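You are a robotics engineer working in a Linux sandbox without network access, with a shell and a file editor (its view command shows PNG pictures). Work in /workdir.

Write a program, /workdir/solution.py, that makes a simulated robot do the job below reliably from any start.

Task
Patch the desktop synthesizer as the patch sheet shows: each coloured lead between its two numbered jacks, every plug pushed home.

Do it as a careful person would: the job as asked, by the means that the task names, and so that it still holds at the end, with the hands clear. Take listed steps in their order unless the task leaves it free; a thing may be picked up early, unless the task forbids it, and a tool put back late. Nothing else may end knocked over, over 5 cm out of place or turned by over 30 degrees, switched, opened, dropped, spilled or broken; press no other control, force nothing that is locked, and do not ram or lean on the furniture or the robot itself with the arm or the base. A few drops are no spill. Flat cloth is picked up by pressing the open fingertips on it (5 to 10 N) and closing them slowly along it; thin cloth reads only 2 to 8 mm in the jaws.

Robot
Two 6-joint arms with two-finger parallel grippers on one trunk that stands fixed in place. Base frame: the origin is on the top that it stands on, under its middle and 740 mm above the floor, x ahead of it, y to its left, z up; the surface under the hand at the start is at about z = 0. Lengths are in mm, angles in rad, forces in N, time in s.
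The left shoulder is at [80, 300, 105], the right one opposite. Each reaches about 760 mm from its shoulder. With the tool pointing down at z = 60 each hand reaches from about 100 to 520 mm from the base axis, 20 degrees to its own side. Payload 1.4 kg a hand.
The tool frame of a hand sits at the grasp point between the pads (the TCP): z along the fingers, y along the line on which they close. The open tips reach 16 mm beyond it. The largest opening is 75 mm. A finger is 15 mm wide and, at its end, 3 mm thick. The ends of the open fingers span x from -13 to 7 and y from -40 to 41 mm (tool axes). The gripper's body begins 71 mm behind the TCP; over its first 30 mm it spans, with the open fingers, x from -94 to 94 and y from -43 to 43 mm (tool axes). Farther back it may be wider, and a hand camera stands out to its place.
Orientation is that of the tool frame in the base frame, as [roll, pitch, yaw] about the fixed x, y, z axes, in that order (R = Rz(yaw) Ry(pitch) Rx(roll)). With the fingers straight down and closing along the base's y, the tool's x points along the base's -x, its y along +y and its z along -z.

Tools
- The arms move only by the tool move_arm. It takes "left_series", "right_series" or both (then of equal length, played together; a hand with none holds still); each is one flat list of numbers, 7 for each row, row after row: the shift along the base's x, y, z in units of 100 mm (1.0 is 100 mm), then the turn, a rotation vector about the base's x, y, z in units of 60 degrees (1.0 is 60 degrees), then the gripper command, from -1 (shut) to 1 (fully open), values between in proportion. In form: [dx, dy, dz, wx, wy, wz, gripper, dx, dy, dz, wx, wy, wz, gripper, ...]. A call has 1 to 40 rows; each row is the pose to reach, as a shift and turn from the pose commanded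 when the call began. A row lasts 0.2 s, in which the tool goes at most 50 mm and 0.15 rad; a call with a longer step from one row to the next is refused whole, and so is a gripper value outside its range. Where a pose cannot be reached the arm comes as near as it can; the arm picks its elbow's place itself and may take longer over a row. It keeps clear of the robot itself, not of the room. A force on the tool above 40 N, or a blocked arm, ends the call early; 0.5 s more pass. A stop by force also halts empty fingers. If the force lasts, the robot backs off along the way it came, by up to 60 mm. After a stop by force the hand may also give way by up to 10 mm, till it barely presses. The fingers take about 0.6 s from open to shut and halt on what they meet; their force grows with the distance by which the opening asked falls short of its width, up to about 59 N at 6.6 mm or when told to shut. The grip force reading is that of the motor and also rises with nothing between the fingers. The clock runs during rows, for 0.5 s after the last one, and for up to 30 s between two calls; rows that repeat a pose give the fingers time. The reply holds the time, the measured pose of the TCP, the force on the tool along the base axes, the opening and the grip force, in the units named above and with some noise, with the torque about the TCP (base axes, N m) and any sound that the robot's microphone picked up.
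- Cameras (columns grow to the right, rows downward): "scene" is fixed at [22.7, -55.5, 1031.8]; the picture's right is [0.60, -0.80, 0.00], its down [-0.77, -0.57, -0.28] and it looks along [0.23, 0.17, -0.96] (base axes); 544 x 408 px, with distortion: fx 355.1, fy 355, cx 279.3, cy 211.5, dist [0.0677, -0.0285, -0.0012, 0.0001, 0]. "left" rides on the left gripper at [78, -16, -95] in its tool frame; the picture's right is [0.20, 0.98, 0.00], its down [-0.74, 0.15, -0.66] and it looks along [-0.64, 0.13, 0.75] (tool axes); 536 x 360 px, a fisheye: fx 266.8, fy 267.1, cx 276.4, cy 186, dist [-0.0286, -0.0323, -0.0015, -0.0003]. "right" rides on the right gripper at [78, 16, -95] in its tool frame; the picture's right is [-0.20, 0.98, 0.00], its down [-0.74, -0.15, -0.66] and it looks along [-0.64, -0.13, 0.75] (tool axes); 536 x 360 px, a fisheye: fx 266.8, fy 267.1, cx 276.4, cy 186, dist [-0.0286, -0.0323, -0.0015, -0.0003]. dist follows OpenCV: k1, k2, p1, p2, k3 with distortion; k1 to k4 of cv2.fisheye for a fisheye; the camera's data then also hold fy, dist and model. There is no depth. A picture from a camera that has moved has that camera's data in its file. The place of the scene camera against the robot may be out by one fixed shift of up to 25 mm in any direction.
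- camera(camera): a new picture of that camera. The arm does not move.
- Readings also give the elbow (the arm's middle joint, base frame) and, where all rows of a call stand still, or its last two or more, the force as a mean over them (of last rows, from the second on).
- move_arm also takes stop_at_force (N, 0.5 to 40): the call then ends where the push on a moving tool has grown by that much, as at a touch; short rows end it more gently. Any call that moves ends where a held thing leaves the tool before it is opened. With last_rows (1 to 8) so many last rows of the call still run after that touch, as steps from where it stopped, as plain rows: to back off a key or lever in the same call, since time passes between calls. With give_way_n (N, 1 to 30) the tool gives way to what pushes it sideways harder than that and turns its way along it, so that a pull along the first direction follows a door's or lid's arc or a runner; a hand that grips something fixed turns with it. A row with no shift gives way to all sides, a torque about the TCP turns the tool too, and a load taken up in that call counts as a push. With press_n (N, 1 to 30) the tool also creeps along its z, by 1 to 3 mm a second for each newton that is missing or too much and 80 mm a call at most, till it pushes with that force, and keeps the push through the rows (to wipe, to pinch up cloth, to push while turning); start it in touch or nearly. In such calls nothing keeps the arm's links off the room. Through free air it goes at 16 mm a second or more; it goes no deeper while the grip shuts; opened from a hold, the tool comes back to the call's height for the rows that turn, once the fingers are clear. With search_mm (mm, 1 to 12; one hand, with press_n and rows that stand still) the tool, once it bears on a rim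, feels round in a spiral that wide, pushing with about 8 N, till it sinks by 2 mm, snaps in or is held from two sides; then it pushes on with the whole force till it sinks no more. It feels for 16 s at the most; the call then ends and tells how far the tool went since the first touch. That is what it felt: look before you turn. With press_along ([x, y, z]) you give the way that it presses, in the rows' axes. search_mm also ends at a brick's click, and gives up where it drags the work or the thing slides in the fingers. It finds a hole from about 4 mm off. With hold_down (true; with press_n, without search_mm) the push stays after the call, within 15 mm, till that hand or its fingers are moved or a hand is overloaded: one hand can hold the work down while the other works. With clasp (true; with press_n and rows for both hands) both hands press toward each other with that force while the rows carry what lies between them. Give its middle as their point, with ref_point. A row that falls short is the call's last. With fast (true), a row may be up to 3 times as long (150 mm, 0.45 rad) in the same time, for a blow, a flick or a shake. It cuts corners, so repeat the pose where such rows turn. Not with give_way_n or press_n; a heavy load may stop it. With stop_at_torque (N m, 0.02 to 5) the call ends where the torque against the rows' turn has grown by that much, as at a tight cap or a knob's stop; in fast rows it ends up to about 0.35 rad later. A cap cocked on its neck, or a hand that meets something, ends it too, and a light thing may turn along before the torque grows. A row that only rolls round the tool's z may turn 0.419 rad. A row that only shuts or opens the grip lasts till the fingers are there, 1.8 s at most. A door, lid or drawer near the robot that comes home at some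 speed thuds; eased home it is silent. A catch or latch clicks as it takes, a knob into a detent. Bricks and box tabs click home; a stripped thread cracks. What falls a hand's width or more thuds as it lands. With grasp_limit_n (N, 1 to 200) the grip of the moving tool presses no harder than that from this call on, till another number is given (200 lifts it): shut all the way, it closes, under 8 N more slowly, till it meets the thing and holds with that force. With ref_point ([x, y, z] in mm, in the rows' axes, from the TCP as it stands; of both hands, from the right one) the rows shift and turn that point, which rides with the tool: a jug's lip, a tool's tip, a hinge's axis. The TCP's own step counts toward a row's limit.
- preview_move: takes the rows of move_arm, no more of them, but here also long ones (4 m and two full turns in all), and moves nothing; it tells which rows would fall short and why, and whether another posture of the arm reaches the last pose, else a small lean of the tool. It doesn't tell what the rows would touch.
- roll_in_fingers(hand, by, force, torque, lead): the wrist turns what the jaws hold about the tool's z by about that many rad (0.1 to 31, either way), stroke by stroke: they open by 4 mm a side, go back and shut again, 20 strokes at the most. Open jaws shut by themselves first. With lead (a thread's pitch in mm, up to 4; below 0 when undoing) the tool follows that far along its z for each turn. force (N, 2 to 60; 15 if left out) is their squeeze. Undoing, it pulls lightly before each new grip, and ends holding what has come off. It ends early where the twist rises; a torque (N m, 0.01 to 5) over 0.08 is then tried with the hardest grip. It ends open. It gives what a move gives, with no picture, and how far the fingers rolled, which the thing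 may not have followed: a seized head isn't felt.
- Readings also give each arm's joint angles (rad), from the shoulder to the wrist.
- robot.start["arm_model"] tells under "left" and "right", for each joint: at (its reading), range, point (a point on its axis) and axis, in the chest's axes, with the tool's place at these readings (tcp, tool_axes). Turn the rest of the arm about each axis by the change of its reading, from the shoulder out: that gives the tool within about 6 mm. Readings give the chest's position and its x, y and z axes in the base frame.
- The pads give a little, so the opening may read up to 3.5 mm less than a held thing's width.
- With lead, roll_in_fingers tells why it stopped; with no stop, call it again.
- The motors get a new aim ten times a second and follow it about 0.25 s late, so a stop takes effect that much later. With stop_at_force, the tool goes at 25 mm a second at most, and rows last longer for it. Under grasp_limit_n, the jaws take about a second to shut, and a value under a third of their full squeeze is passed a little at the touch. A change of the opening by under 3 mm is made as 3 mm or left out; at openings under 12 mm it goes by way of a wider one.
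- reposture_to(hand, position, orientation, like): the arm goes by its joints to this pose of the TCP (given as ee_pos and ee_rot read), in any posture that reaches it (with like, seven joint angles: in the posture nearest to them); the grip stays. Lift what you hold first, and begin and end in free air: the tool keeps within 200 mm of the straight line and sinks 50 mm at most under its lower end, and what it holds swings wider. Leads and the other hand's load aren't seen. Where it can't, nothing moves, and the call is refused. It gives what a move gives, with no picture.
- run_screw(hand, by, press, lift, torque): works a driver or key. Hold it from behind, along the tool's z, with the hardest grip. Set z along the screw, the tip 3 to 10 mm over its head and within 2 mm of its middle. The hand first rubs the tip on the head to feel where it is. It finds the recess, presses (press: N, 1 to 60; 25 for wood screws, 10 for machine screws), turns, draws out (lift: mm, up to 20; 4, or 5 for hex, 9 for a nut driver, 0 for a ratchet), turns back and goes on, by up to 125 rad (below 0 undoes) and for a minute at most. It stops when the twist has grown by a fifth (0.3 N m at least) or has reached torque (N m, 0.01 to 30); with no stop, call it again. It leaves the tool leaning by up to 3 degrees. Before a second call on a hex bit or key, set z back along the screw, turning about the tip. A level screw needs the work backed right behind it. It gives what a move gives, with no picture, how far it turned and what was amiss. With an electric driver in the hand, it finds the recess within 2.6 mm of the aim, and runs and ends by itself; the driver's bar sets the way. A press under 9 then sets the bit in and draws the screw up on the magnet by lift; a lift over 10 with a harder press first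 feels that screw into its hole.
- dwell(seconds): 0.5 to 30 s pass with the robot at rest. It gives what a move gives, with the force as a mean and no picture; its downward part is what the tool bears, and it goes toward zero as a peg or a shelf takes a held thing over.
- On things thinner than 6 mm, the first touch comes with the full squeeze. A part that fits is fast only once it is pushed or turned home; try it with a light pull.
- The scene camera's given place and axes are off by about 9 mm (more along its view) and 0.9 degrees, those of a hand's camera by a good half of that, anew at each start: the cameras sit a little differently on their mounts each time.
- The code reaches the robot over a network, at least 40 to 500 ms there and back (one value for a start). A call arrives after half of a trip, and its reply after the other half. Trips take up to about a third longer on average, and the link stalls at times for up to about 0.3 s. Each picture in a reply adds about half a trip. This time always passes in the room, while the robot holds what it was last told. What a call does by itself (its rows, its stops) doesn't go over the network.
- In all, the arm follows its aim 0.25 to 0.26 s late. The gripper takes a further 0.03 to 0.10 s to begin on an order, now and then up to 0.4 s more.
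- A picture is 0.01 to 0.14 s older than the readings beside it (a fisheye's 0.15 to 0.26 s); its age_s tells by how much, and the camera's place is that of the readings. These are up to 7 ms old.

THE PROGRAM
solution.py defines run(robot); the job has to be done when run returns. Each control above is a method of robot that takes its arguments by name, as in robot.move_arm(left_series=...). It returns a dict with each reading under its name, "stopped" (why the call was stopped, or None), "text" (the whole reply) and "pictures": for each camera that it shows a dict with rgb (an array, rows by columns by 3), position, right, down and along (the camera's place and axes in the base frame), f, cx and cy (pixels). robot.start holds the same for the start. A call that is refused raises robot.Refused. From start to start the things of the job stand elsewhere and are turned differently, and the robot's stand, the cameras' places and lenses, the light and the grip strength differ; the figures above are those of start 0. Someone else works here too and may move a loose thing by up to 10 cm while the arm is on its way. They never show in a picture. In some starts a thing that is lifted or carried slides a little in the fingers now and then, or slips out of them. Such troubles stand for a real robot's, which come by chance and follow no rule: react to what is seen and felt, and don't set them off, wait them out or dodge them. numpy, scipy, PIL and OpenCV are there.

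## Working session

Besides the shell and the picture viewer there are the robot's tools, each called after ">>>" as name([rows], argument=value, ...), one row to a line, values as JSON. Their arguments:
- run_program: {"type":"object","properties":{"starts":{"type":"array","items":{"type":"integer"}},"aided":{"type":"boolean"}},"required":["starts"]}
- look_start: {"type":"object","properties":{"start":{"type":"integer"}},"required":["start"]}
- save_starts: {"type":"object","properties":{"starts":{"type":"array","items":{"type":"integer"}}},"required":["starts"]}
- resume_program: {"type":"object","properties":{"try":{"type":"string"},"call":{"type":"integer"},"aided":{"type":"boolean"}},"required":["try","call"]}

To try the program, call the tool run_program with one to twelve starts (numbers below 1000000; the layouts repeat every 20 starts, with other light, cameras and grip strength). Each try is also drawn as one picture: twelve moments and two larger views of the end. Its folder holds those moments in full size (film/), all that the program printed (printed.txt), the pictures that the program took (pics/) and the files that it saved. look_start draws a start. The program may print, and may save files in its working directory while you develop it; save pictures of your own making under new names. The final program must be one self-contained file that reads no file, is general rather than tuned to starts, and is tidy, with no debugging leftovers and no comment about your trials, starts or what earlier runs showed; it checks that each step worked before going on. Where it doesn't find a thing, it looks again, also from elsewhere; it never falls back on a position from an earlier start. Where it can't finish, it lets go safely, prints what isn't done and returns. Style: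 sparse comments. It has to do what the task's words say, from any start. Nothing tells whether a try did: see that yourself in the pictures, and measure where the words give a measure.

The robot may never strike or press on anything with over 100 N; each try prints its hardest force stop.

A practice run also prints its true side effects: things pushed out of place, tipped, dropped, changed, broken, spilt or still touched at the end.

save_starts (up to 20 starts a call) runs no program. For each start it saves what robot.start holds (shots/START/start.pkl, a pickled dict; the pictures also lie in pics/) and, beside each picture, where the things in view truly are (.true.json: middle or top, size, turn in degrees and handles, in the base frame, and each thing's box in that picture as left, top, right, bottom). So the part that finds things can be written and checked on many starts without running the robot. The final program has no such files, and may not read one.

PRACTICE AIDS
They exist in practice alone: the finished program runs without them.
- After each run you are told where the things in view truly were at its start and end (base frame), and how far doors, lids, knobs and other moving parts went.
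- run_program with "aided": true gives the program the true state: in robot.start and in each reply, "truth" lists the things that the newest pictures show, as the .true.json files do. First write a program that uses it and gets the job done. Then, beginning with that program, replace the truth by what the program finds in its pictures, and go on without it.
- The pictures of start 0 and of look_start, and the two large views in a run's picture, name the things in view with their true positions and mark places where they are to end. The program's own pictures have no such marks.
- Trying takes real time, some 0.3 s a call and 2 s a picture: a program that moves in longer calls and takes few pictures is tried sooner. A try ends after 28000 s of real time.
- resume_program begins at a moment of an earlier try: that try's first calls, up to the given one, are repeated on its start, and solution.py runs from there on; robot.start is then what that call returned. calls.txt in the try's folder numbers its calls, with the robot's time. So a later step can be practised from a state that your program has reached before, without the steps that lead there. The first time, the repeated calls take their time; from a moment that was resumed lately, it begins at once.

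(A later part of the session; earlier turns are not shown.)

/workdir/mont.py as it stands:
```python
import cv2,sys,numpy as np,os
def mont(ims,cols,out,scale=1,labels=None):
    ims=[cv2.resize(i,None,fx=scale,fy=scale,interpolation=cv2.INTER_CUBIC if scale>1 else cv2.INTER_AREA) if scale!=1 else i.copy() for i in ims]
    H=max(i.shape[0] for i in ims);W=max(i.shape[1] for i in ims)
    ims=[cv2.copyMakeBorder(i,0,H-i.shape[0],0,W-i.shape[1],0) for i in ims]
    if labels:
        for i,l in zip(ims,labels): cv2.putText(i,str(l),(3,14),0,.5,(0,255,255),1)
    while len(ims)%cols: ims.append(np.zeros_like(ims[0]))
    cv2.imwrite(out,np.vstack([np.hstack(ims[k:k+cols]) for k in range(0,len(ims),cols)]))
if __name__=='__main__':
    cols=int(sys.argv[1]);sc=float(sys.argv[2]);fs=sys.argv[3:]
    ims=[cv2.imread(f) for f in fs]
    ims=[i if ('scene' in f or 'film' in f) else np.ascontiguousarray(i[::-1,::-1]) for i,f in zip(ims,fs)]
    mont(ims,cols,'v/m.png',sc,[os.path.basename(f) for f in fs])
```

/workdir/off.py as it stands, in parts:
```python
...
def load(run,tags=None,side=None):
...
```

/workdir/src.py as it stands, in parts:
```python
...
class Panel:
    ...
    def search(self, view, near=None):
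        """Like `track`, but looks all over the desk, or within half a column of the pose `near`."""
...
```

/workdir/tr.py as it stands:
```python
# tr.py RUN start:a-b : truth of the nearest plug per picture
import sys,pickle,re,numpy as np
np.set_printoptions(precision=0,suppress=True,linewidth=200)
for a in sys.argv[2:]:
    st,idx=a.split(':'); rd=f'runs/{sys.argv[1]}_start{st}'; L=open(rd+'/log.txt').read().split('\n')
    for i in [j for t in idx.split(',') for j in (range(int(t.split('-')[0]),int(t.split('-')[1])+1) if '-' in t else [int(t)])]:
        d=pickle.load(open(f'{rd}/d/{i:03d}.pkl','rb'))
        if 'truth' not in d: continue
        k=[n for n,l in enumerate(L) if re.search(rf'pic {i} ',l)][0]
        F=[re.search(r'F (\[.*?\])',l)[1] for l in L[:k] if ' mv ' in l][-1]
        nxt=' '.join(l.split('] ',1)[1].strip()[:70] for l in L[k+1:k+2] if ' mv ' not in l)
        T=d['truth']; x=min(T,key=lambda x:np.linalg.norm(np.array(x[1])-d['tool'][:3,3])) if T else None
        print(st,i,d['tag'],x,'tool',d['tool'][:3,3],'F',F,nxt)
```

View /workdir/v/m.png

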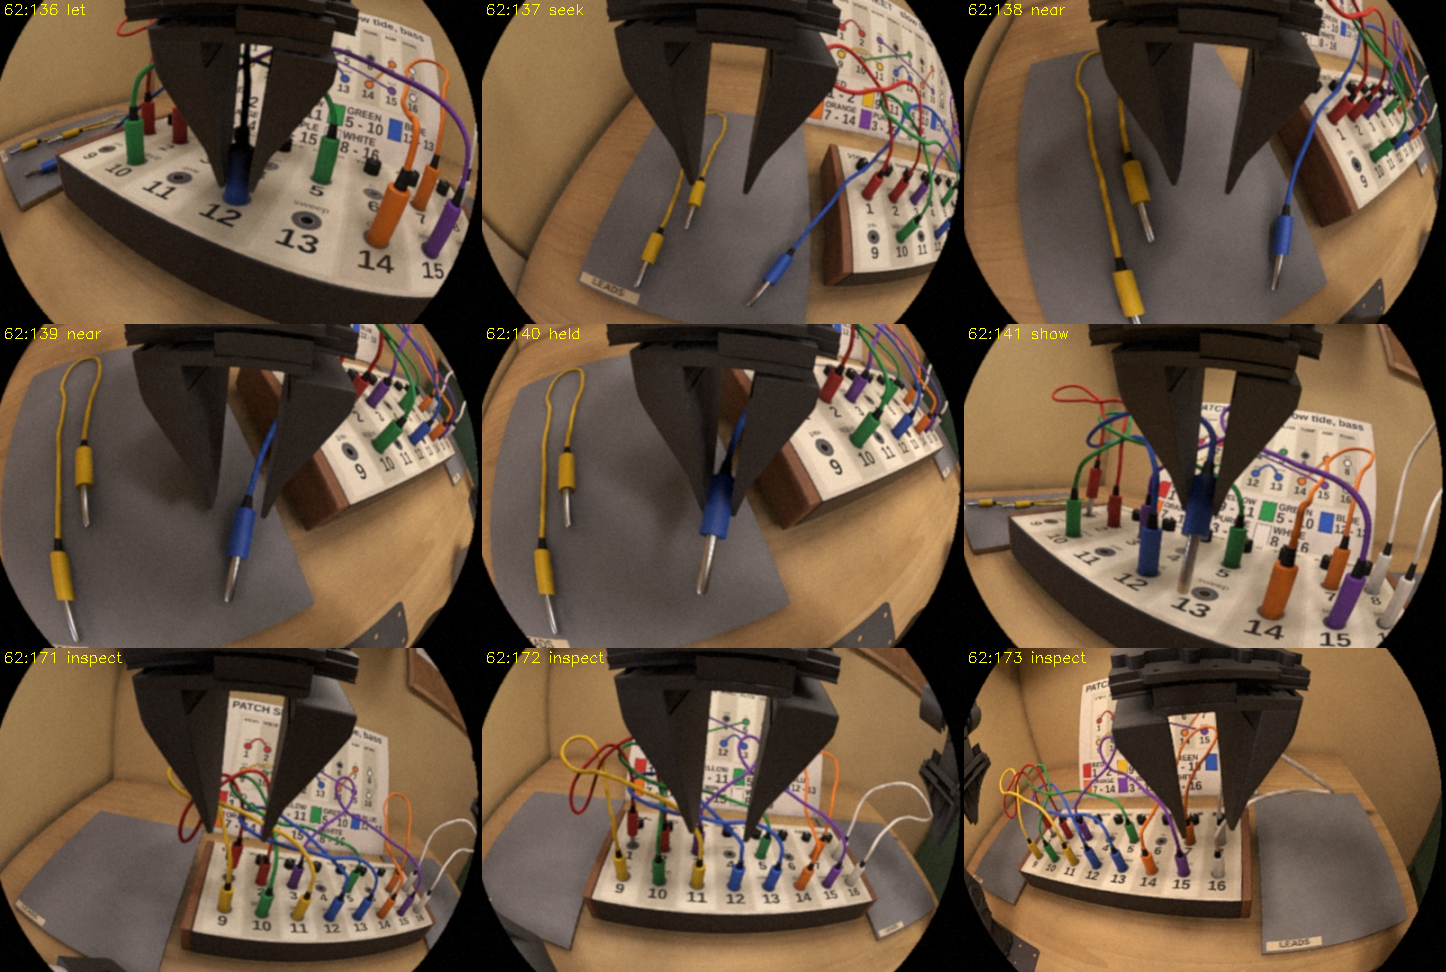

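```bash
cd /workdir; grep -h -o 'heard: .*' runs/02[12]*/log.txt | sort | uniq -c; grep -c 'pop' runs/02[12]*/log.txt | tr '\n' ' '; python pk.py 022 4 0.68 65:29-40 ; python tr.py 022 65:29-42 | cut -c1-210
```

```text
      1 heard: pop
    257 heard: snap
      1 heard: snap stops so far: 1
     28 heard: snap stops so far: 1, the hardest at 40 N
      1 heard: snap stops so far: 1, the hardest at 40 N stopped in row 2 (left hand): the force on the tool passed its limit at 40 N (the readings are from after the stop); the commanded pose is now the measured one
      1 heard: snap stops so far: 1, the hardest at 40 N stopped in row 3 (right hand): the force on the tool passed its limit at 40 N (the readings are from after the stop); the commanded pose is now the measured one
      1 heard: snap stops so far: 1, the hardest at 40 N stopped in row 4 (right hand): the force on the tool passed its limit at 40 N (the readings are from after the stop); the commanded pose is now the measured one
     11 heard: snap stops so far: 2, the hardest at 40 N
      1 heard: thud stops so far: 1, the hardest at 40 N
      1 heard: thud, thud, thud stops so far: 1, the hardest at 40 N stopped in row 3 (right hand): the held thing left the tool; the commanded pose is now the measured one
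runs/021_start41/log.txt:0 runs/021_start42/log.txt:0 runs/021_start43/log.txt:0 runs/021_start44/log.txt:0 runs/021_start45/log.txt:0 runs/021_start46/log.txt:0 runs/021_start47/log.txt:0 runs/021_start48/log.txt:0 runs/021_start49/log.txt:0 runs/021_start50/log.txt:0 runs/021_start51/log.txt:0 runs/021_start52/log.txt:0 runs/022_start61/log.txt:0 runs/022_start62/log.txt:1 runs/022_start63/log.txt:0 runs/022_start64/log.txt:0 runs/022_start65/log.txt:0 runs/022_start66/log.txt:0 runs/022_start67/log.txt:0 runs/022_start68/log.txt:0 runs/022_start69/log.txt:0 runs/022_start70/log.txt:0 runs/022_start71/log.txt:0 runs/022_start72/log.txt:0 65 29 seek ('green', [260.0, 309.0, 15.0], 90, 90.0) tool [250. 300. 149.] F [-0.1 -0.8  1.8] track 13 13 [ 0.5 -0.6 -1.8] [-0.4  1.4  0.2] 0.04 agree 6
65 30 near ('red', [288.0, 390.0, 16.0], 82, 31.0) tool [279. 377.  63.] F [-0.6 -0.8  0.4] near [273.8 383.5  15.4] -54 16 0.94 3
65 31 held ('red', [289.0, 392.0, 55.0], 86, 34.0) tool [277. 383.  72.] F [ 1.1  0.1 -1.8] held slant 59.47 side -1.70 reach 16.02 grip [ 0.2 -1.   8.8] clear 0.
65 32 show ('red', [345.0, 83.0, 89.0], 41, 68.0) tool [324.  84. 109.] F [-2.4  2.1 -2.2] held slant 58.56 side -1.76 reach 16.46 grip [ 0.5 -0.8  8.4] clear 0.
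65 33 gauge ('red', [348.0, 84.0, 75.0], 49, 73.0) tool [327.  84.  93.] F [-2.5  1.6  2.9] track 14 14 [-1.3  0.2 -1. ] [ 0.1  0.2 -0.3] 0.06 agree 7
65 34 hover ('red', [364.0, 114.0, 82.0], 40, 68.0) tool [341. 114.  99.] F [-0.5 -1.2  0.7] track 9 9 [ 0.4 -0.6  0.5] [-0.1 -0.2  0.1] 0.06 agree 5
65 35 land ('red', [368.0, 113.0, 74.0], 43, 71.0) tool [344. 110.  90.] F [1.2 0.3 4.8] track 10 10 [-2.4 -2.5 -0.7] [-0.1  0.3 -0.4] 0.10 agree 5
65 36 hover ('red', [363.0, 113.0, 85.0], 43, 71.0) tool [341. 112. 102.] F [-0.7  0.8 -1.6] track 8 8 [2.  1.6 0.6] [ 0.  -0.3  0.3] 0.08 agree 4
65 37 land ('red', [365.0, 112.0, 76.0], 46, 73.0) tool [342. 110.  92.] F [ 1.8 -1.4  4.4] track 10 10 [-1.8 -1.1 -0.6] [-0.1  0.4 -0.2] 0.10 agree 5
65 38 arc ('red', [330.0, 107.0, 71.0], 87, 103.0) tool [314. 109.  88.] F [-2.1  2.  -0.6] track 14 14 [2.7 2.5 1. ] [ 0.2 -0.3  0.4] 0.07 agree 6
65 39 arc ('red', [342.0, 107.0, 61.0], 77, 96.0) tool [320. 105.  77.] F [ 3.3 -1.8  1.2] track 12 12 [-1.8 -1.8 -0.1] [ 0.1 -0.1 -0.4] 0.06 agree 5
65 40 show ('red', [332.0, 81.0, 99.0], 84, 102.0) tool [315.  82. 115.] F [-3.5  2.4 -2.9] held slant 39.74 side -1.05 reach 15.42 grip [-0.3  0.5  9.9] clear 0.
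65 41 gauge ('red', [330.0, 83.0, 63.0], 87, 104.0) tool [313.  82.  80.] F [-2.2  1.   0.3] track 15 15 [-0.4 -0.6  0.5] [ 0.1 -0.1 -0. ] 0.05 agree 8
```

View /workdir/v/m.png

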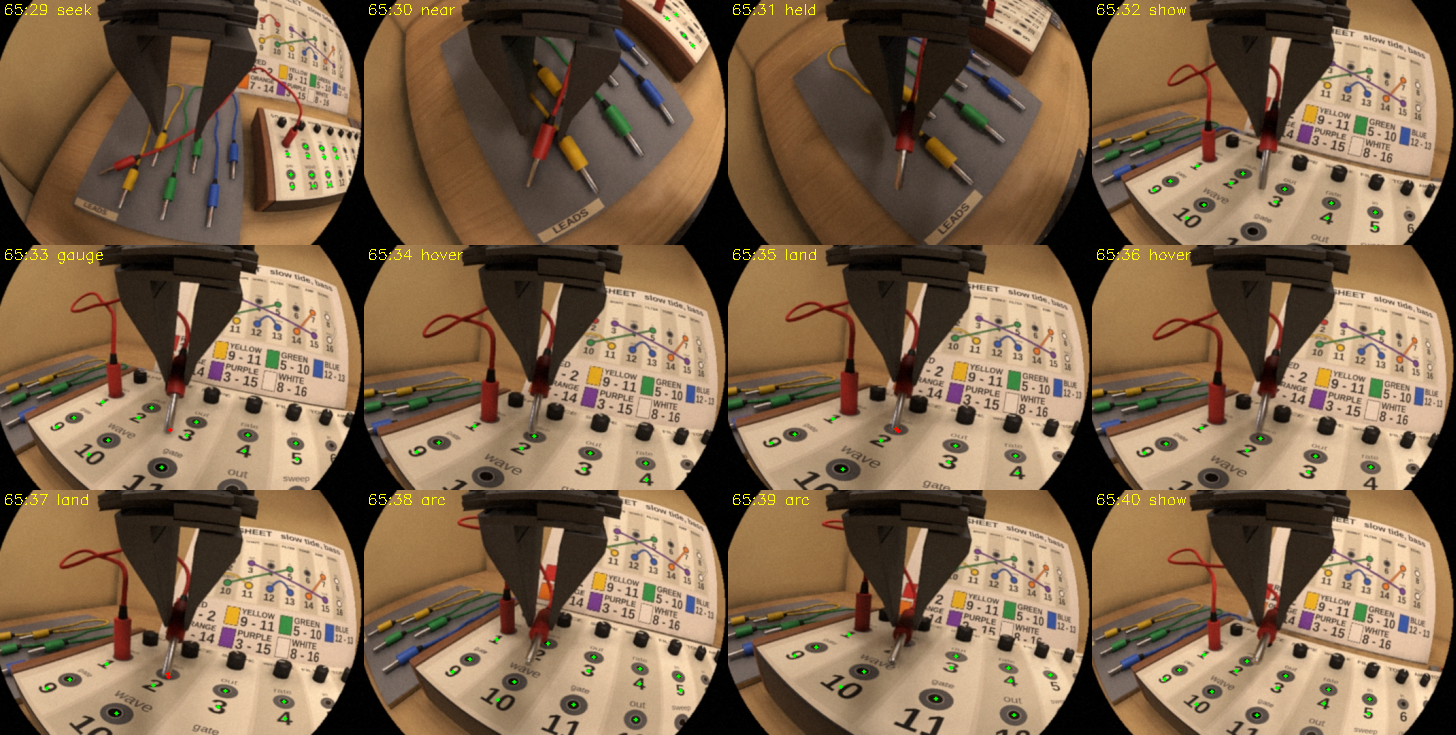

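```bash
cd /workdir; python pk.py 022 4 0.68 67:28-35,45-48 70:27-30; python tr.py 022 67:28-37,44-53 70:27-32 | cut -c1-200
```

```text
67 28 near ('red', [291.0, 439.0, 16.0], 82, 31.0) tool [288. 429.  62.] F [-2.   0.5  1.6] near [282.4 432.8  15.6] -51 13 0.90 6
67 29 held ('red', [291.0, 441.0, 55.0], 83, 30.0) tool [284. 431.  71.] F [ 0.  -0.4 -1.4] held slant 57.90 side 2.06 reach 17.93 grip [-0.7 -0.1 10.3] clear 0.8
67 30 show ('red', [343.0, 127.0, 92.0], 35, 65.0) tool [330. 129. 112.] F [-3.9  1.9 -2.1] moved? 0.73 [0.91, 0.76, 0.9, 0.92, 0.8]
67 31 gauge ('red', [343.0, 127.0, 79.0], 37, 66.0) tool [329. 128.  98.] F [-3.8  2.6  6.4] track 14 14 [-1.7 -0.7 -0.8] [ 0.1  0.2 -0.1] 0.05 agree 7
67 32 hover ('red', [362.0, 160.0, 84.0], 33, 64.0) tool [349. 162. 104.] F [ 0.7 -2.   1.9] track 8 8 [1.5 0.7 0.4] [-0.  -0.1  0.1] 0.06 agree 4
67 33 land ('red', [360.0, 162.0, 80.0], 34, 65.0) tool [345. 161.  99.] F [-0.1  0.7  5.5] track 8 8 [-2.2 -2.3 -0.5] [-0.2  0.3 -0.4] 0.05 agree 5
67 34 hover ('red', [358.0, 160.0, 91.0], 33, 65.0) tool [344. 160. 110.] F [ 2.5 -1.6  1.6] track 8 8 [1.6 0.4 1. ] [ 0.1 -0.5  0.1] 0.08 agree 4
67 35 land ('red', [359.0, 158.0, 80.0], 35, 66.0) tool [344. 158.  98.] F [ 1.3 -0.8  5.4] track 9 9 [-1.5 -0.4 -1.2] [-0.2  0.5  0.1] 0.09 agree 5
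67 36 arc ('red', [332.0, 156.0, 78.0], 41, 68.0) tool [319. 157.  97.] F [0.9 0.  0.7] track 13 13 [0.3 0.5 0.3] [ 0.3 -0.1 -0.1] 0.05 agree 6
67 37 arc ('red', [327.0, 159.0, 58.0], 83, 98.0) tool [319. 161.  67.] F [-0.1  0.4 -1.1] track 13 13 [0.9 0.2 0.8] [ 0.1 -0.2  0. ] 0.09 agree 6
67 44 near ('green', [260.0, 359.0, 15.0], 90, 89.0) tool [205. 331.  84.] F [0.2 1.2 1.3] 
67 45 near ('red', [260.0, 394.0, 16.0], 82, 42.0) tool [260. 380.  62.] F [-6.4  0.  -0.2] near [250.4 389.7  15.5] -49 0 0.92 -3
67 46 held ('red', [262.0, 400.0, 53.0], 83, 39.0) tool [254. 392.  70.] F [-0.9  0.1 -1.9] held slant 59.94 side -2.20 reach 14.43 grip [-1.3  0.1 11.4] clear 0.
67 47 show ('red', [340.0, 133.0, 90.0], 23, 107.0) tool [323. 134. 107.] F [-2.9  1.5 -2. ] moved? 0.68 [0.87, 0.82, 0.68, 0.72, 0.95]
67 49 seek ('green', [259.0, 357.0, 15.0], 90, 92.0) tool [253. 354. 150.] F [-0.8 -0.2 -1.3] track 13 13 [ 1.1 -2.8 -2.7] [ 0.4  1.  -0.5] 0.02 agree 7
67 50 near ('green', [259.0, 357.0, 15.0], 90, 92.0) tool [190. 349.  86.] F [2.2 0.3 0.5] 
67 51 near ('red', [266.0, 389.0, 18.0], 78, 24.0) tool [258. 376.  63.] F [-3.9  0.   0. ] near [253.5 383.1  19.9] -68 5 0.99 10
67 52 held ('red', [263.0, 400.0, 56.0], 79, 21.0) tool [254. 388.  71.] F [ 0.2 -0.7 -2.5] held slant 60.36 side 0.00 reach 6.71 grip [-0.5  0.  10. ] clear 0.43
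70 27 near ('red', [239.0, 290.0, 16.0], 83, 32.0) tool [260. 276.  71.] F [-0.7 -1.4  1.3] near [257.7 284.2  16.6] -55 9 0.93 10
70 28 held ('red', [240.0, 293.0, 56.0], 84, 32.0) tool [263. 281.  68.] F [ 0.2 -0.1 -2.4] held slant 59.14 side -0.07 reach 19.66 grip [-0.2 -0.4  9.5] clear 0.
70 29 show ('red', [289.0, -16.0, 94.0], 32, 74.0) tool [303. -17. 112.] F [-0.5  0.2  1.2] moved? 0.64 [0.71, 0.73, 0.86, 0.93, 0.75]
70 30 gauge ('red', [289.0, -16.0, 81.0], 33, 74.0) tool [303. -17.  99.] F [-2.7  4.   5. ] track 14 14 [-0.3  0.1  0.4] [ 0.1 -0.  -0.1] 0.06 agree 7
70 31 hover ('red', [309.0, 9.0, 89.0], 26, 72.0) tool [321.   8. 107.] F [ 1.5 -4.5  0.6] track 8 8 [-0.1  0.6 -0.1] [-0.1 -0.1  0.1] 0.06 agree 4
70 32 land ('red', [311.0, 10.0, 78.0], 26, 73.0) tool [320.   7.  96.] F [ 1.8 -0.2  5.7] track 9 9 [-3.6 -1.3 -0.8] [ 0.2  0.4 -0.4] 0.07 agree 5
```

View /workdir/v/m.png

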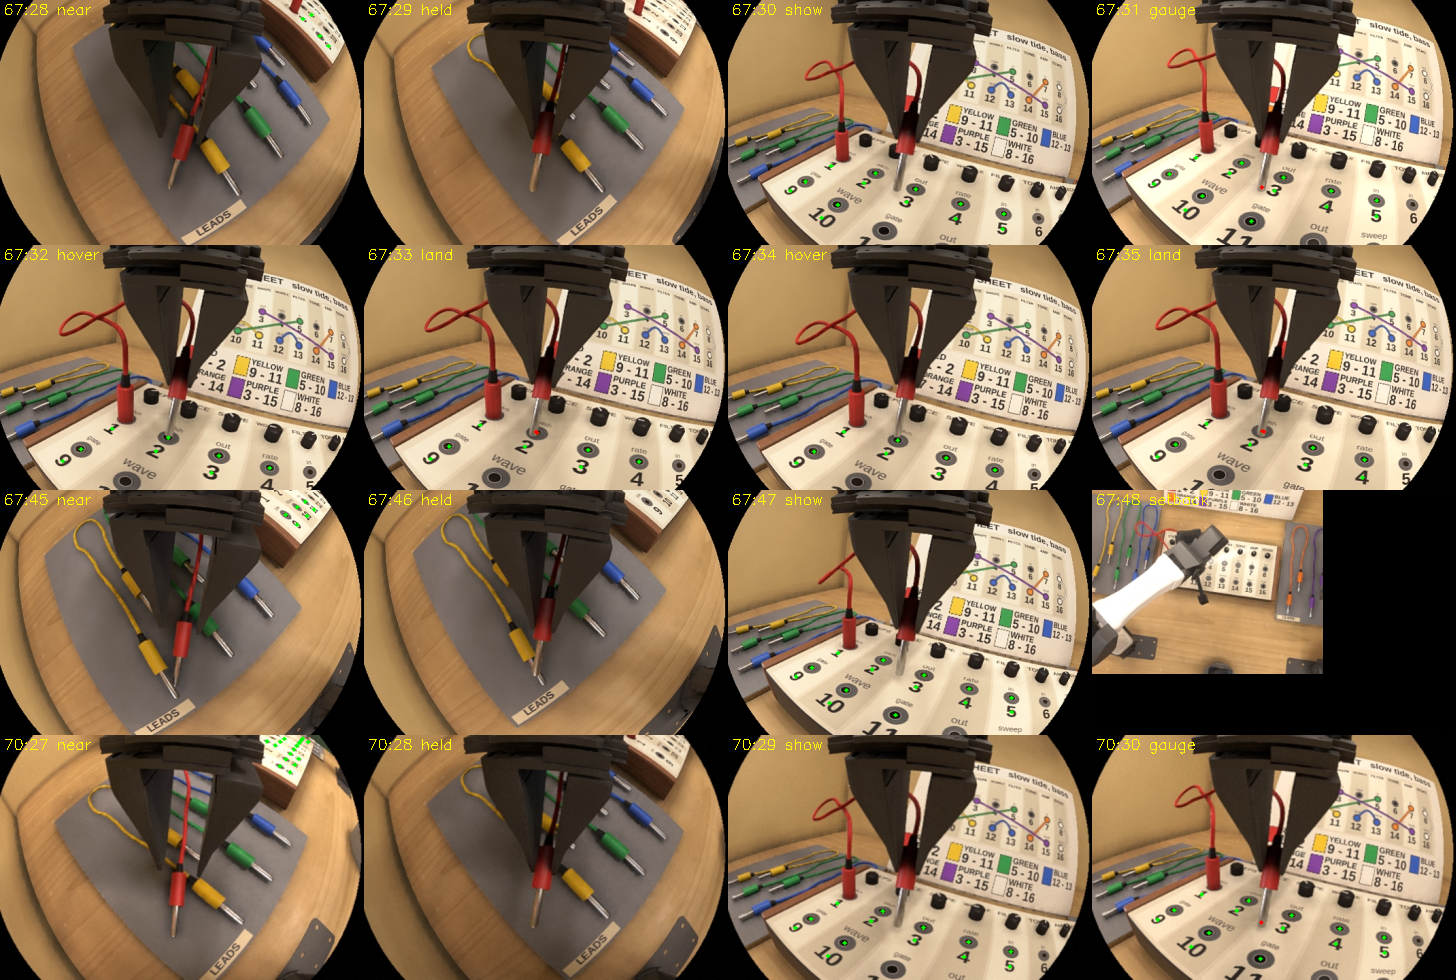

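```bash
cd /workdir; cat > tl.py <<'E'
# true tilt minus believed tilt at held / show / hover
import sys,glob,re,pickle,numpy as np
rows={}
for rd in sorted(glob.glob(f'runs/{sys.argv[1]}_start*')):
    cur=None;pic=None;done=set()
    for l in open(rd+'/log.txt'):
        if m:=re.search(r'PICK (\S+) (\d+)',l): cur=(m[1],int(m[2])); done=set(); rec=[rd[-2:]]; rows.setdefault(cur,[]).append(rec)
        if m:=re.search(r'pic (\d+) . (\S+)',l): pic,tag=int(m[1]),m[2]
        if (m:=re.search(r'held slant (\S+) side (\S+).*trust (\S+)',l)) and tag not in done:
            done.add(tag); d=pickle.load(open(f'{rd}/d/{pic:03d}.pkl','rb')); s=np.radians(float(m[1]))
            ax=d['tool'][:3,:3]@[np.sin(s),np.radians(float(m[2])),np.cos(s)]; bt=np.degrees(np.arccos(-ax[2]/np.linalg.norm(ax)))
            T=[x for x in d['truth'] if x[0]==cur[0]]
            if T:
                x=min(T,key=lambda x:np.linalg.norm(np.array(x[1])-d['tool'][:3,3]))
                rec.append('%+d'%round(x[2]-min(bt,180-bt))+('*' if float(m[3])<0.8 else ''))
for k,v in rows.items(): print(k,' | '.join(r[0]+':'+','.join(r[1:]) for r in v if len(r)>1))
E
python tl.py 022
```

```text
('red', 1) 61:+0,+1,+1 | 62:+0*,+0,+0 | 63:+2,+2,+1 | 64:+0,+0,+1 | 65:+1,+1,+0 | 66:+1,+2,+1 | 67:+1,+1,+1 | 68:+0,+1,+1 | 69:+0,+1,+1 | 70:+1,+1,+1 | 71:+0,+2,+1 | 72:+2,+2,+0
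('red', 2) 61:+9*,+10,+3 | 62:-7*,-8,-2 | 63:+7,+8,+6 | 64:+10,+11,+4 | 65:+13,+14,+12 | 65:+2* | 65:-7,-6,-1 | 66:+3,+4,+3 | 67:+7,+6*,+7 | 67:-6,-47 | 67:-11 | 67:-1,-1*,-2* | 68:+6,+6,+3 | 69:+11,+12,+6 | 70:+3,-5,-2 | 70:-1,+0,-1* | 71:-4,-3,+1 | 72:+3,+4,+3
('orange', 7) 61:+1,+1,-1 | 62:-1,-12,+1 | 63:+1,+1,+0 | 64:+0,+1*,+0 | 64:-2,-1,+1 | 65:+0,+0,+1 | 66:-4,+7,-3 | 67:-4,-3,+0 | 67:+11,+12,+3 | 68:+2,+1,+1 | 69:+2,+2,+1 | 70:+0,+1,+1 | 71:-4,-4,-1 | 72:-2,-1*,-1
('orange', 14) 61:+0*,-1,-1 | 62:+2,+2,+1 | 63:-6*,-8,-1 | 64:+0,+1,+1 | 65:+2,+3,-1 | 66:+1*,+2,+0 | 67:+2,+2,+0 | 68:-2*,-3,-2 | 69:+3*,+5,-1 | 70:+2,+3 | 70:-2*,-1,-1 | 70:-7,-7,+0 | 71:+1,+2,+1 | 72:+0,+1,+1
('green', 10) 61:+0,+2,+0 | 62:+2,+1,+1 | 63:+1,+2,+1 | 64:+1,+1,+1 | 65:+0,+2,+1 | 66:+0,+1,+1 | 67:+0,+1,+1 | 68:+0,+1,+0 | 69:+1,+2,+2 | 70:+1,+1,+2 | 71:+0,+1,+1 | 72:+1,+2,+0
('green', 5) 61:-8,-7,-1 | 62:-7,-8,-1 | 63:-7,-10,-6 | 64:-4,-5,+2 | 65:-9,-8,-1 | 66:-3,-2,+1 | 67:-10,-8,-1 | 68:-8,-7,-1 | 69:-5,-4,+3 | 70:-5,-3,+2 | 71:-5,-4,+1 | 72:+5,+6,+3
('purple', 15) 69:+1,+1,+1
('purple', 3) 69:-89
('white', 8) 
('white', 16) 
('blue', 12) 61:+0*,+1,+0 | 62:+0,+1,+0 | 63:+1,+0,+1 | 64:+1,+1,+0 | 65:+1,+1,+1 | 66:+0,+2,+2 | 67:+0,+1,+2 | 68:+1,+2,+1 | 69:+1,+2,+2 | 70:-1,+1,+1 | 71:+1,+2,+1 | 72:+0,+1,+0
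('blue', 13) 61:+0*,+1,+0 | 62:+0,+0,-1 | 63:-1,-1,+0 | 64:-1,-1,+0 | 65:-10*,-9,-2 | 66:-6,-5,+0 | 68:-6,-6,-2 | 69:-5*,-3,+0 | 70:-8*,-8,+1 | 71:+2,+1,+0 | 72:-4,-5,-3
('yellow', 9) 61:+0*,+1,+2 | 62:+5,+4,+1 | 63:+0,+1,+1 | 64:+0*,+0,+2 | 65:+1*,+1,+1 | 66:+0,+1,+1 | 68:+0,+1,+0 | 69:+1,+2,+1 | 71:+1,+2,+1 | 72:+0,+2,-1
('yellow', 11) 61:+14,+14,+16 | 62:+2,+1,+0 | 63:+7,+7,+4 | 64:+9,+9,+3 | 65:+6,+6,+3 | 68:+0,+2,+0 | 69:+0,+1,+2 | 71:+6,+6,+4 | 72:+7,+8,+3
```

```bash
cd /workdir; cat > dp.py <<'E'
import sys,glob,re,pickle,numpy as np
rows={}
for run in sys.argv[1:]:
  for rd in sorted(glob.glob(f'runs/{run}_start*')):
    nn=0
    for l in open(rd+'/log.txt'):
        if m:=re.search(r'PICK (\S+) (\d+) \[.*\] (\S+) (\S+)',l): cur=(m[1],int(m[2])); nn=0; d0=m[4]
        if m:=re.search(r'pic (\d+) . (\S+)',l): pic,tag=int(m[1]),m[2]; nn+=tag=='near'
        if (m:=re.search(r'   near \[(.*?)\] (\S+) (\S+) (\S+) (\S+)',l)):
            d=pickle.load(open(f'{rd}/d/{pic:03d}.pkl','rb')); c=np.array(m[1].split(),float)
            T=[x for x in d['truth'] if x[0]==cur[0]]
            if T:
                x=min(T,key=lambda x:np.linalg.norm(np.array(x[1])-c))
                if np.linalg.norm(np.array(x[1])-c)<45: rows.setdefault(cur,[]).append(f"{90-x[2]}/{x[1][2]:.0f}:{m[3]}{'b' if nn>1 else ''}")
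for k,v in rows.items(): print(k,' '.join(v))
E
python dp.py 022
```

```text
('red', 1) 0/15:0b 0/15:-2b 0/15:-1b 0/15:-2b 0/15:-1b 0/15:-1b 0/15:-3b 0/15:-1b 0/15:-2b 0/15:-1b 0/15:0b 0/15:-1b
('red', 2) 8/16:14 8/16:1 8/16:15 7/16:14 8/16:16 0/21:-2 6/16:-1b 8/16:11 8/16:13 8/16:0b 12/18:5b 11/17:8b 8/16:12 7/16:14 7/16:9 0/21:2 8/16:4 8/16:10
('orange', 7) 0/15:-5b 0/15:-2b 0/15:-1b 0/15:-1b 5/15:3b 0/15:1b 20/22:16 0/15:-4b 3/15:11b 0/15:-2b 0/15:-2b 0/15:0b 20/23:16 21/23:19
('orange', 14) 8/16:6b 0/15:0b 8/16:4b 0/15:-2b 8/16:9b 0/15:0b 0/15:0b 8/16:5b 8/16:2b 10/17:6b 8/16:9b 8/16:8b 3/27:-9b 8/16:2b 0/15:-1b 0/15:0b
('green', 10) 0/15:2b 0/15:-1b 0/15:0b 0/15:-1b 0/15:-1b 0/15:2b 0/15:-5b 0/15:-1b 0/15:-2b 0/15:0b 0/15:-1b 0/15:-3b
('green', 5) 8/16:4b 8/16:3b 8/16:6b 8/16:4b 8/16:5b 7/20:-3b 8/16:4b 8/16:-1b 8/16:2b 8/16:5b 8/16:6b 8/16:7b
('blue', 12) 0/15:3b 0/15:-2b 0/15:0b 0/15:1b 0/15:-3b 0/15:1b 0/15:1b 0/15:4b 0/15:3b 0/15:0b 0/15:0b 0/15:0b
('blue', 13) 23/24:22b 8/16:7b 23/24:20b 27/26:24b 23/24:16b 22/23:18b 19/22:11b 21/23:17b 21/23:15b 15/20:6b 9/16:8b 24/24:19b
('yellow', 9) 0/15:0b 0/15:-1b 0/15:1b 0/15:-1b 0/15:-1b 0/15:0 0/15:-2b 0/15:0b 0/15:1b 0/15:0b
('yellow', 11) 8/16:21 8/16:9b 8/16:15b 8/16:7b 8/16:7b 8/16:5 8/16:3 8/16:13 8/16:14b
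('purple', 15) 0/15:0b
```

```bash
cd /workdir; python pk.py 022 4 0.68 65:154-159,164-165 70:151-154; awk '/PICK white 16/{f=1} /SETBACK white 16/{exit} f' runs/022_start65/log.txt | grep -v ' mv ' | cut -c1-150
```

```text
[864.6] PICK white 16 [ -41.5 -316.9  -34.4] 53 7
[864.6]    grasp [61.7  0.   0. ]
[869.5]    pic 152 r near
[871.7]    pic 153 r near
[871.7]    near [ 280.7 -309.4   16.8] 50 0 0.89 8
[871.7]    track 4 4 [-1.9  1.1  1.2] [-0.  -0.   0.2] 0.02 agree 1
[871.7]    grasp [65.  0.  0.]
[878.1]    shut [-1.5  1.1  1.1] 12.90
[879.8]    pic 154 r held
[879.8]    held slant 65.01 side 0.23 reach 21.71 grip [-0.3 -0.   9.5] clear 0.99 trust 0.99
[879.8] stance [-16.  37.  29.] 0.00
[879.8]    carry 2 55.00
[886.4]    pic 155 r show
[886.4]    held slant 65.07 side 0.06 reach 21.79 grip [-0.4  0.1  9.7] clear 0.86 trust 0.86
[886.4]    track 4 4 [ 1.4 -2.7 -1.1] [ 0.   0.6 -0.3] 0.05 agree -1
[891.9]    pic 156 r find
[891.9]    track 19 19 [ 3.6  2.7 -1.3] [0.  0.7 0.3] 0.06 agree 2
[891.9]    track 19 19 [ 0.  0. -0.] [-0.  0.  0.] 0.06 agree 2
[897.8]    pic 157 r find
[897.8]    track 17 17 [ 3.5  3.9 -2. ] [-0.   0.7  0.1] 0.05 agree 4
[897.8]    track 17 17 [ 0.  0. -0.] [0. 0. 0.] 0.05 agree 4
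[897.8] stance [-16.   37.1  29. ] 0.00
[897.8]    carry 1 55.00
[904.8]    pic 158 r show
[904.8]    held slant 64.66 side 0.10 reach 21.99 grip [-0.3  0.1  9.5] clear 0.90 trust 0.90
[904.8]    track 5 5 [0.9 0.1 0.3] [0.1 0.4 0.1] 0.14 agree -1
[910.4]    pic 159 r find
[910.4]    track 19 19 [ 3.6  2.6 -1.6] [-0.   0.7  0.3] 0.07 agree 5
[910.4]    track 19 19 [ 0.  0. -0.] [0. 0. 0.] 0.07 agree 5
[910.4] stance [-16.   36.7  29. ] 0.00
[910.4]    carry 1 55.00
[917.4]    pic 160 r show
[917.4]    held slant 64.37 side 0.17 reach 22.10 grip [-0.2  0.1  9.3] clear 0.86 trust 0.86
[917.4]    track 5 5 [ 1.4 -0.8  0.1] [ 0.1  0.4 -0.2] 0.15 agree -1
[923.0]    pic 161 r find
[923.0]    track 19 19 [ 2.6  3.6 -1.5] [-0.   0.7  0.3] 0.06 agree 3
[923.0]    track 19 19 [-0. -0. -0.] [0. 0. 0.] 0.06 agree 3
[928.6]    pic 162 r find
[928.6]    track 17 17 [ 3.2  3.3 -1.8] [0.  0.7 0.1] 0.04 agree 6
[928.6]    track 17 17 [ 0.  0. -0.] [0. 0. 0.] 0.04 agree 6
```

View /workdir/v/m.png

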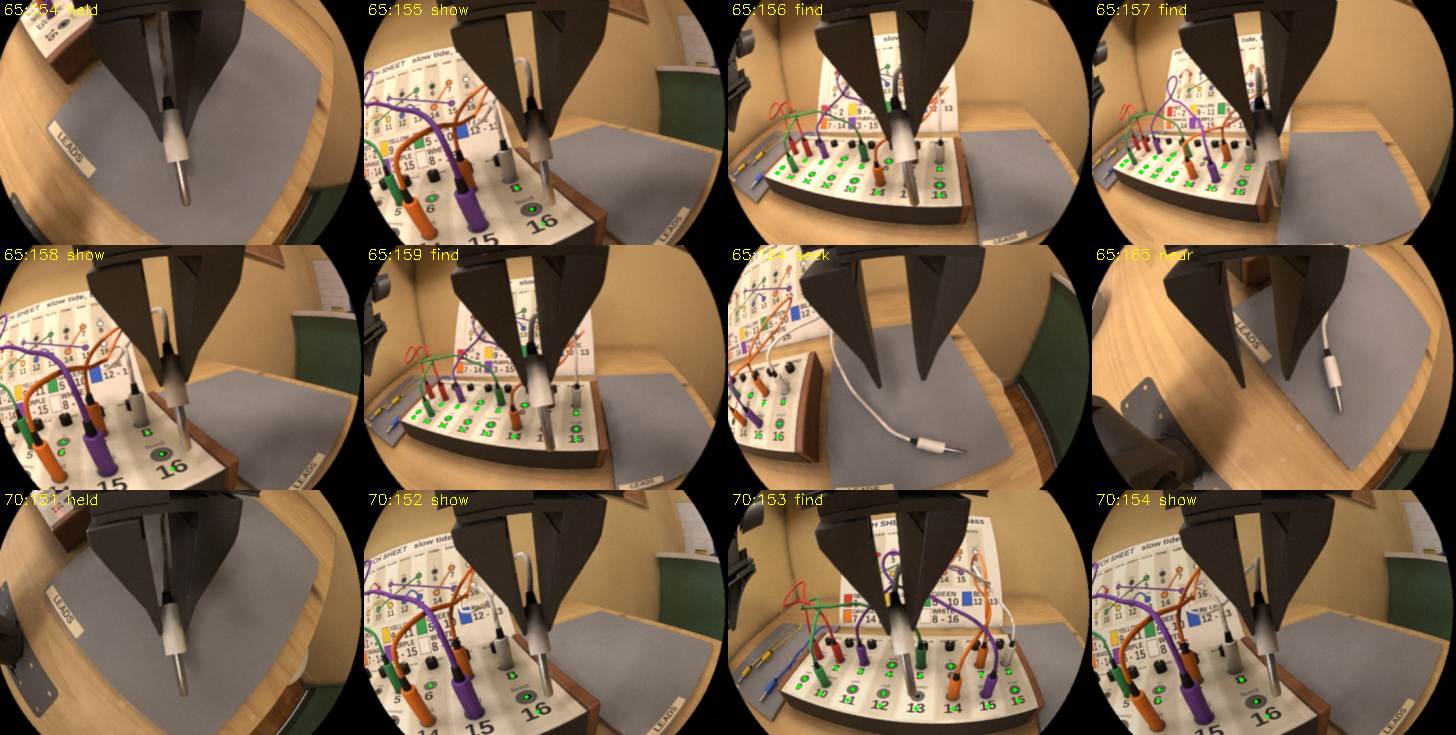

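```bash
cd /workdir; python pk.py 022 4 0.68 nomark 68:47-49,51-53 63:52-54 70:64-66; awk '/PICK orange 14/{f=1} /SETBACK orange 14/{exit} f' runs/022_start68/log.txt | cut -c1-170;  awk '/PICK orange 14/{f=1} /SETBACK orange 14/{exit} f' runs/022_start70/log.txt | cut -c1-150; python tr.py 022 70:64-68 68:49 | cut -c1-120
```

```text
[269.3] PICK orange 14 [ -54.4 -223.6  -24.6] 11 24
[269.3]    grasp [63.7  0.   0.5]
[272.7]    mv r [ 230.3 -293.6   97.8] lag [ 0.3  0.1  0.8 -0.4  0.4 -0.4] F [-0.2  0.   2.2] w 26.10
[272.7]    pic 48 r near
[275.0]    mv r [ 213.5 -219.5   73.7] lag [ 0.3  0.   0.3 -0.1 -0.2  0.4] F [-1.  -1.   0.5] w 26.10
[275.0]    pic 49 r near
[275.0]    near [ 212.6 -219.8   17. ] 16 5 0.87 9
[275.0]    track 15 15 [-0.7 -0.7  0.4] [0.2 1.4 0.2] 0.03 agree 7
[275.0]    grasp [ 77.  -28.    2.3]
[278.5]    mv r [ 223.8 -231.    39.2] lag [-0.3  0.5 -0.6  0.6 -0.4 -0.2] F [-3.6  0.3 -0.4] w 26.10
[280.6]    mv r [ 224.1 -225.9   31. ] lag [ 1.6  2.2  2.9 -4.2 -1.7  0.6] F [ 6.2 -7.7 18.1] w 25.80
[281.6]    mv r [ 223.  -225.7   30.4] lag [ 1.4  2.   2.8 -4.2 -1.9  0.4] F [-0.6 -1.8  0.6] w 15.60 stops so far: 1, the hardest at 40 N stopped in row 1 (right hand): 
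[281.6]    shut [ 2.5 -3.1  6.8] 15.60
[404.0] PICK orange 14 [ -49.5 -219.8  -35.2] 14 13
[404.0]    grasp [ 75.5 -20.    0.4]
[408.5]    mv r [ 253.7 -403.3   88.2] lag [-0.4  0.3 -0.5 -0.4 -0.4 -0.5] F [-2.3  1.9 -0.5] w 26.20
[408.5]    pic 64 r near
[411.1]    mv r [ 235.  -330.7   66.6] lag [ 0.3 -0.6  0.5 -0.4 -0.3  0.3] F [ 1.6 -2.1  0.7] w 26.20
[411.1]    pic 65 r near
[411.1]    near [ 227.8 -315.3   22.5] 16 8 0.94 16
[411.1]    track 22 22 [1.4 0.5 1. ] [0.5 0.4 0. ] 0.05 agree 4
[411.1]    grasp [ 80.4 -24.    1.9]
[414.5]    mv r [ 237.2 -322.1   43. ] lag [-0.2  0.6  0.2  0.  -0.4 -0.7] F [-2.5  0.   1.1] w 26.20
[416.5]    mv r [ 236.2 -318.1   32.9] lag [ 0.9  1.   2.5 -3.  -0.9  0.7] F [ 4.8 -6.3 14. ] w 25.80
[418.3]    mv r [ 237.6 -320.5   30.8] lag [ 0.7  1.   2.4 -2.1 -1.8  0.2] F [ 3.6 -4.7 11.6] w 12.60
[418.3]    shut [ 3.  -4.6  3.7] 12.60
[420.1]    mv r [ 239.1 -326.4   68.4] lag [-0.2 -0.5 -0.9  0.8  0.4 -0.4] F [ 0.6  0.8 -3.3] w 12.60
[420.1]    pic 66 r held
[420.1]    held slant 80.43 side -0.21 reach 23.35 grip [-0.5  0.3 10. ] clear 0.94 trust 0.94
[420.1] stance [-16.  44.  29.] 0.70
[420.1]    carry 3 55.00
[429.5]    mv r [ 246.2 -136.   122.9] lag [-0.6 -0.4  0.7 -0.8 -0.2 -0.7] F [-0.3  3.4  1. ] w 12.60
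[429.5]    pic 67 r show
[429.5]    held slant 80.68 side 0.31 reach 24.34 grip [-0.3  0.1  8.6] clear 1.00 trust 1.00
[429.5]    track 18 18 [ 0.8 -1.6 -1.6] [-0.1  0.4 -0.2] 0.06 agree 8
[432.7]    mv r [ 249.3 -134.1  101.2] lag [-0.3  1.5  0.7 -0.2 -0.9  0.1] F [-1.2 -2.1  5.9] w 12.60
[432.7]    pic 68 r gauge
[432.7]    track 19 19 [ 0.1  1.1 -0.4] [-0.1 -0.1  0.2] 0.08 agree 10
[432.7]    gauge [-52.1 -35.6  -1.5] 13
[432.7]    touched slant 88.86 reach 25.30
70 64 near ('orange', [210.0, -320.0, 16.0], 82, 65.0) tool [ 254. -403.   88.] F [-2.3  1.9 -0.5] 
70 65 near ('orange', [210.0, -320.0, 16.0], 82, 65.0) tool [ 235. -331.   67.] F [ 1.6 -2.1  0.7] near [ 227.8 -315.3  
70 66 held ('orange', [214.0, -328.0, 52.0], 84, 84.0) tool [ 239. -326.   68.] F [ 0.6  0.8 -3.3] held slant 80.43 side
70 67 show ('orange', [235.0, -135.0, 96.0], 40, -26.0) tool [ 246. -136.  123.] F [-0.3  3.4  1. ] held slant 80.68 sid
70 68 gauge ('orange', [236.0, -136.0, 76.0], 45, -33.0) tool [ 249. -134.  101.] F [-1.2 -2.1  5.9] track 19 19 [ 0.1  
68 49 near ('orange', [209.0, -222.0, 16.0], 82, 76.0) tool [ 214. -219.   74.] F [-1.  -1.   0.5] near [ 212.6 -219.8  
```

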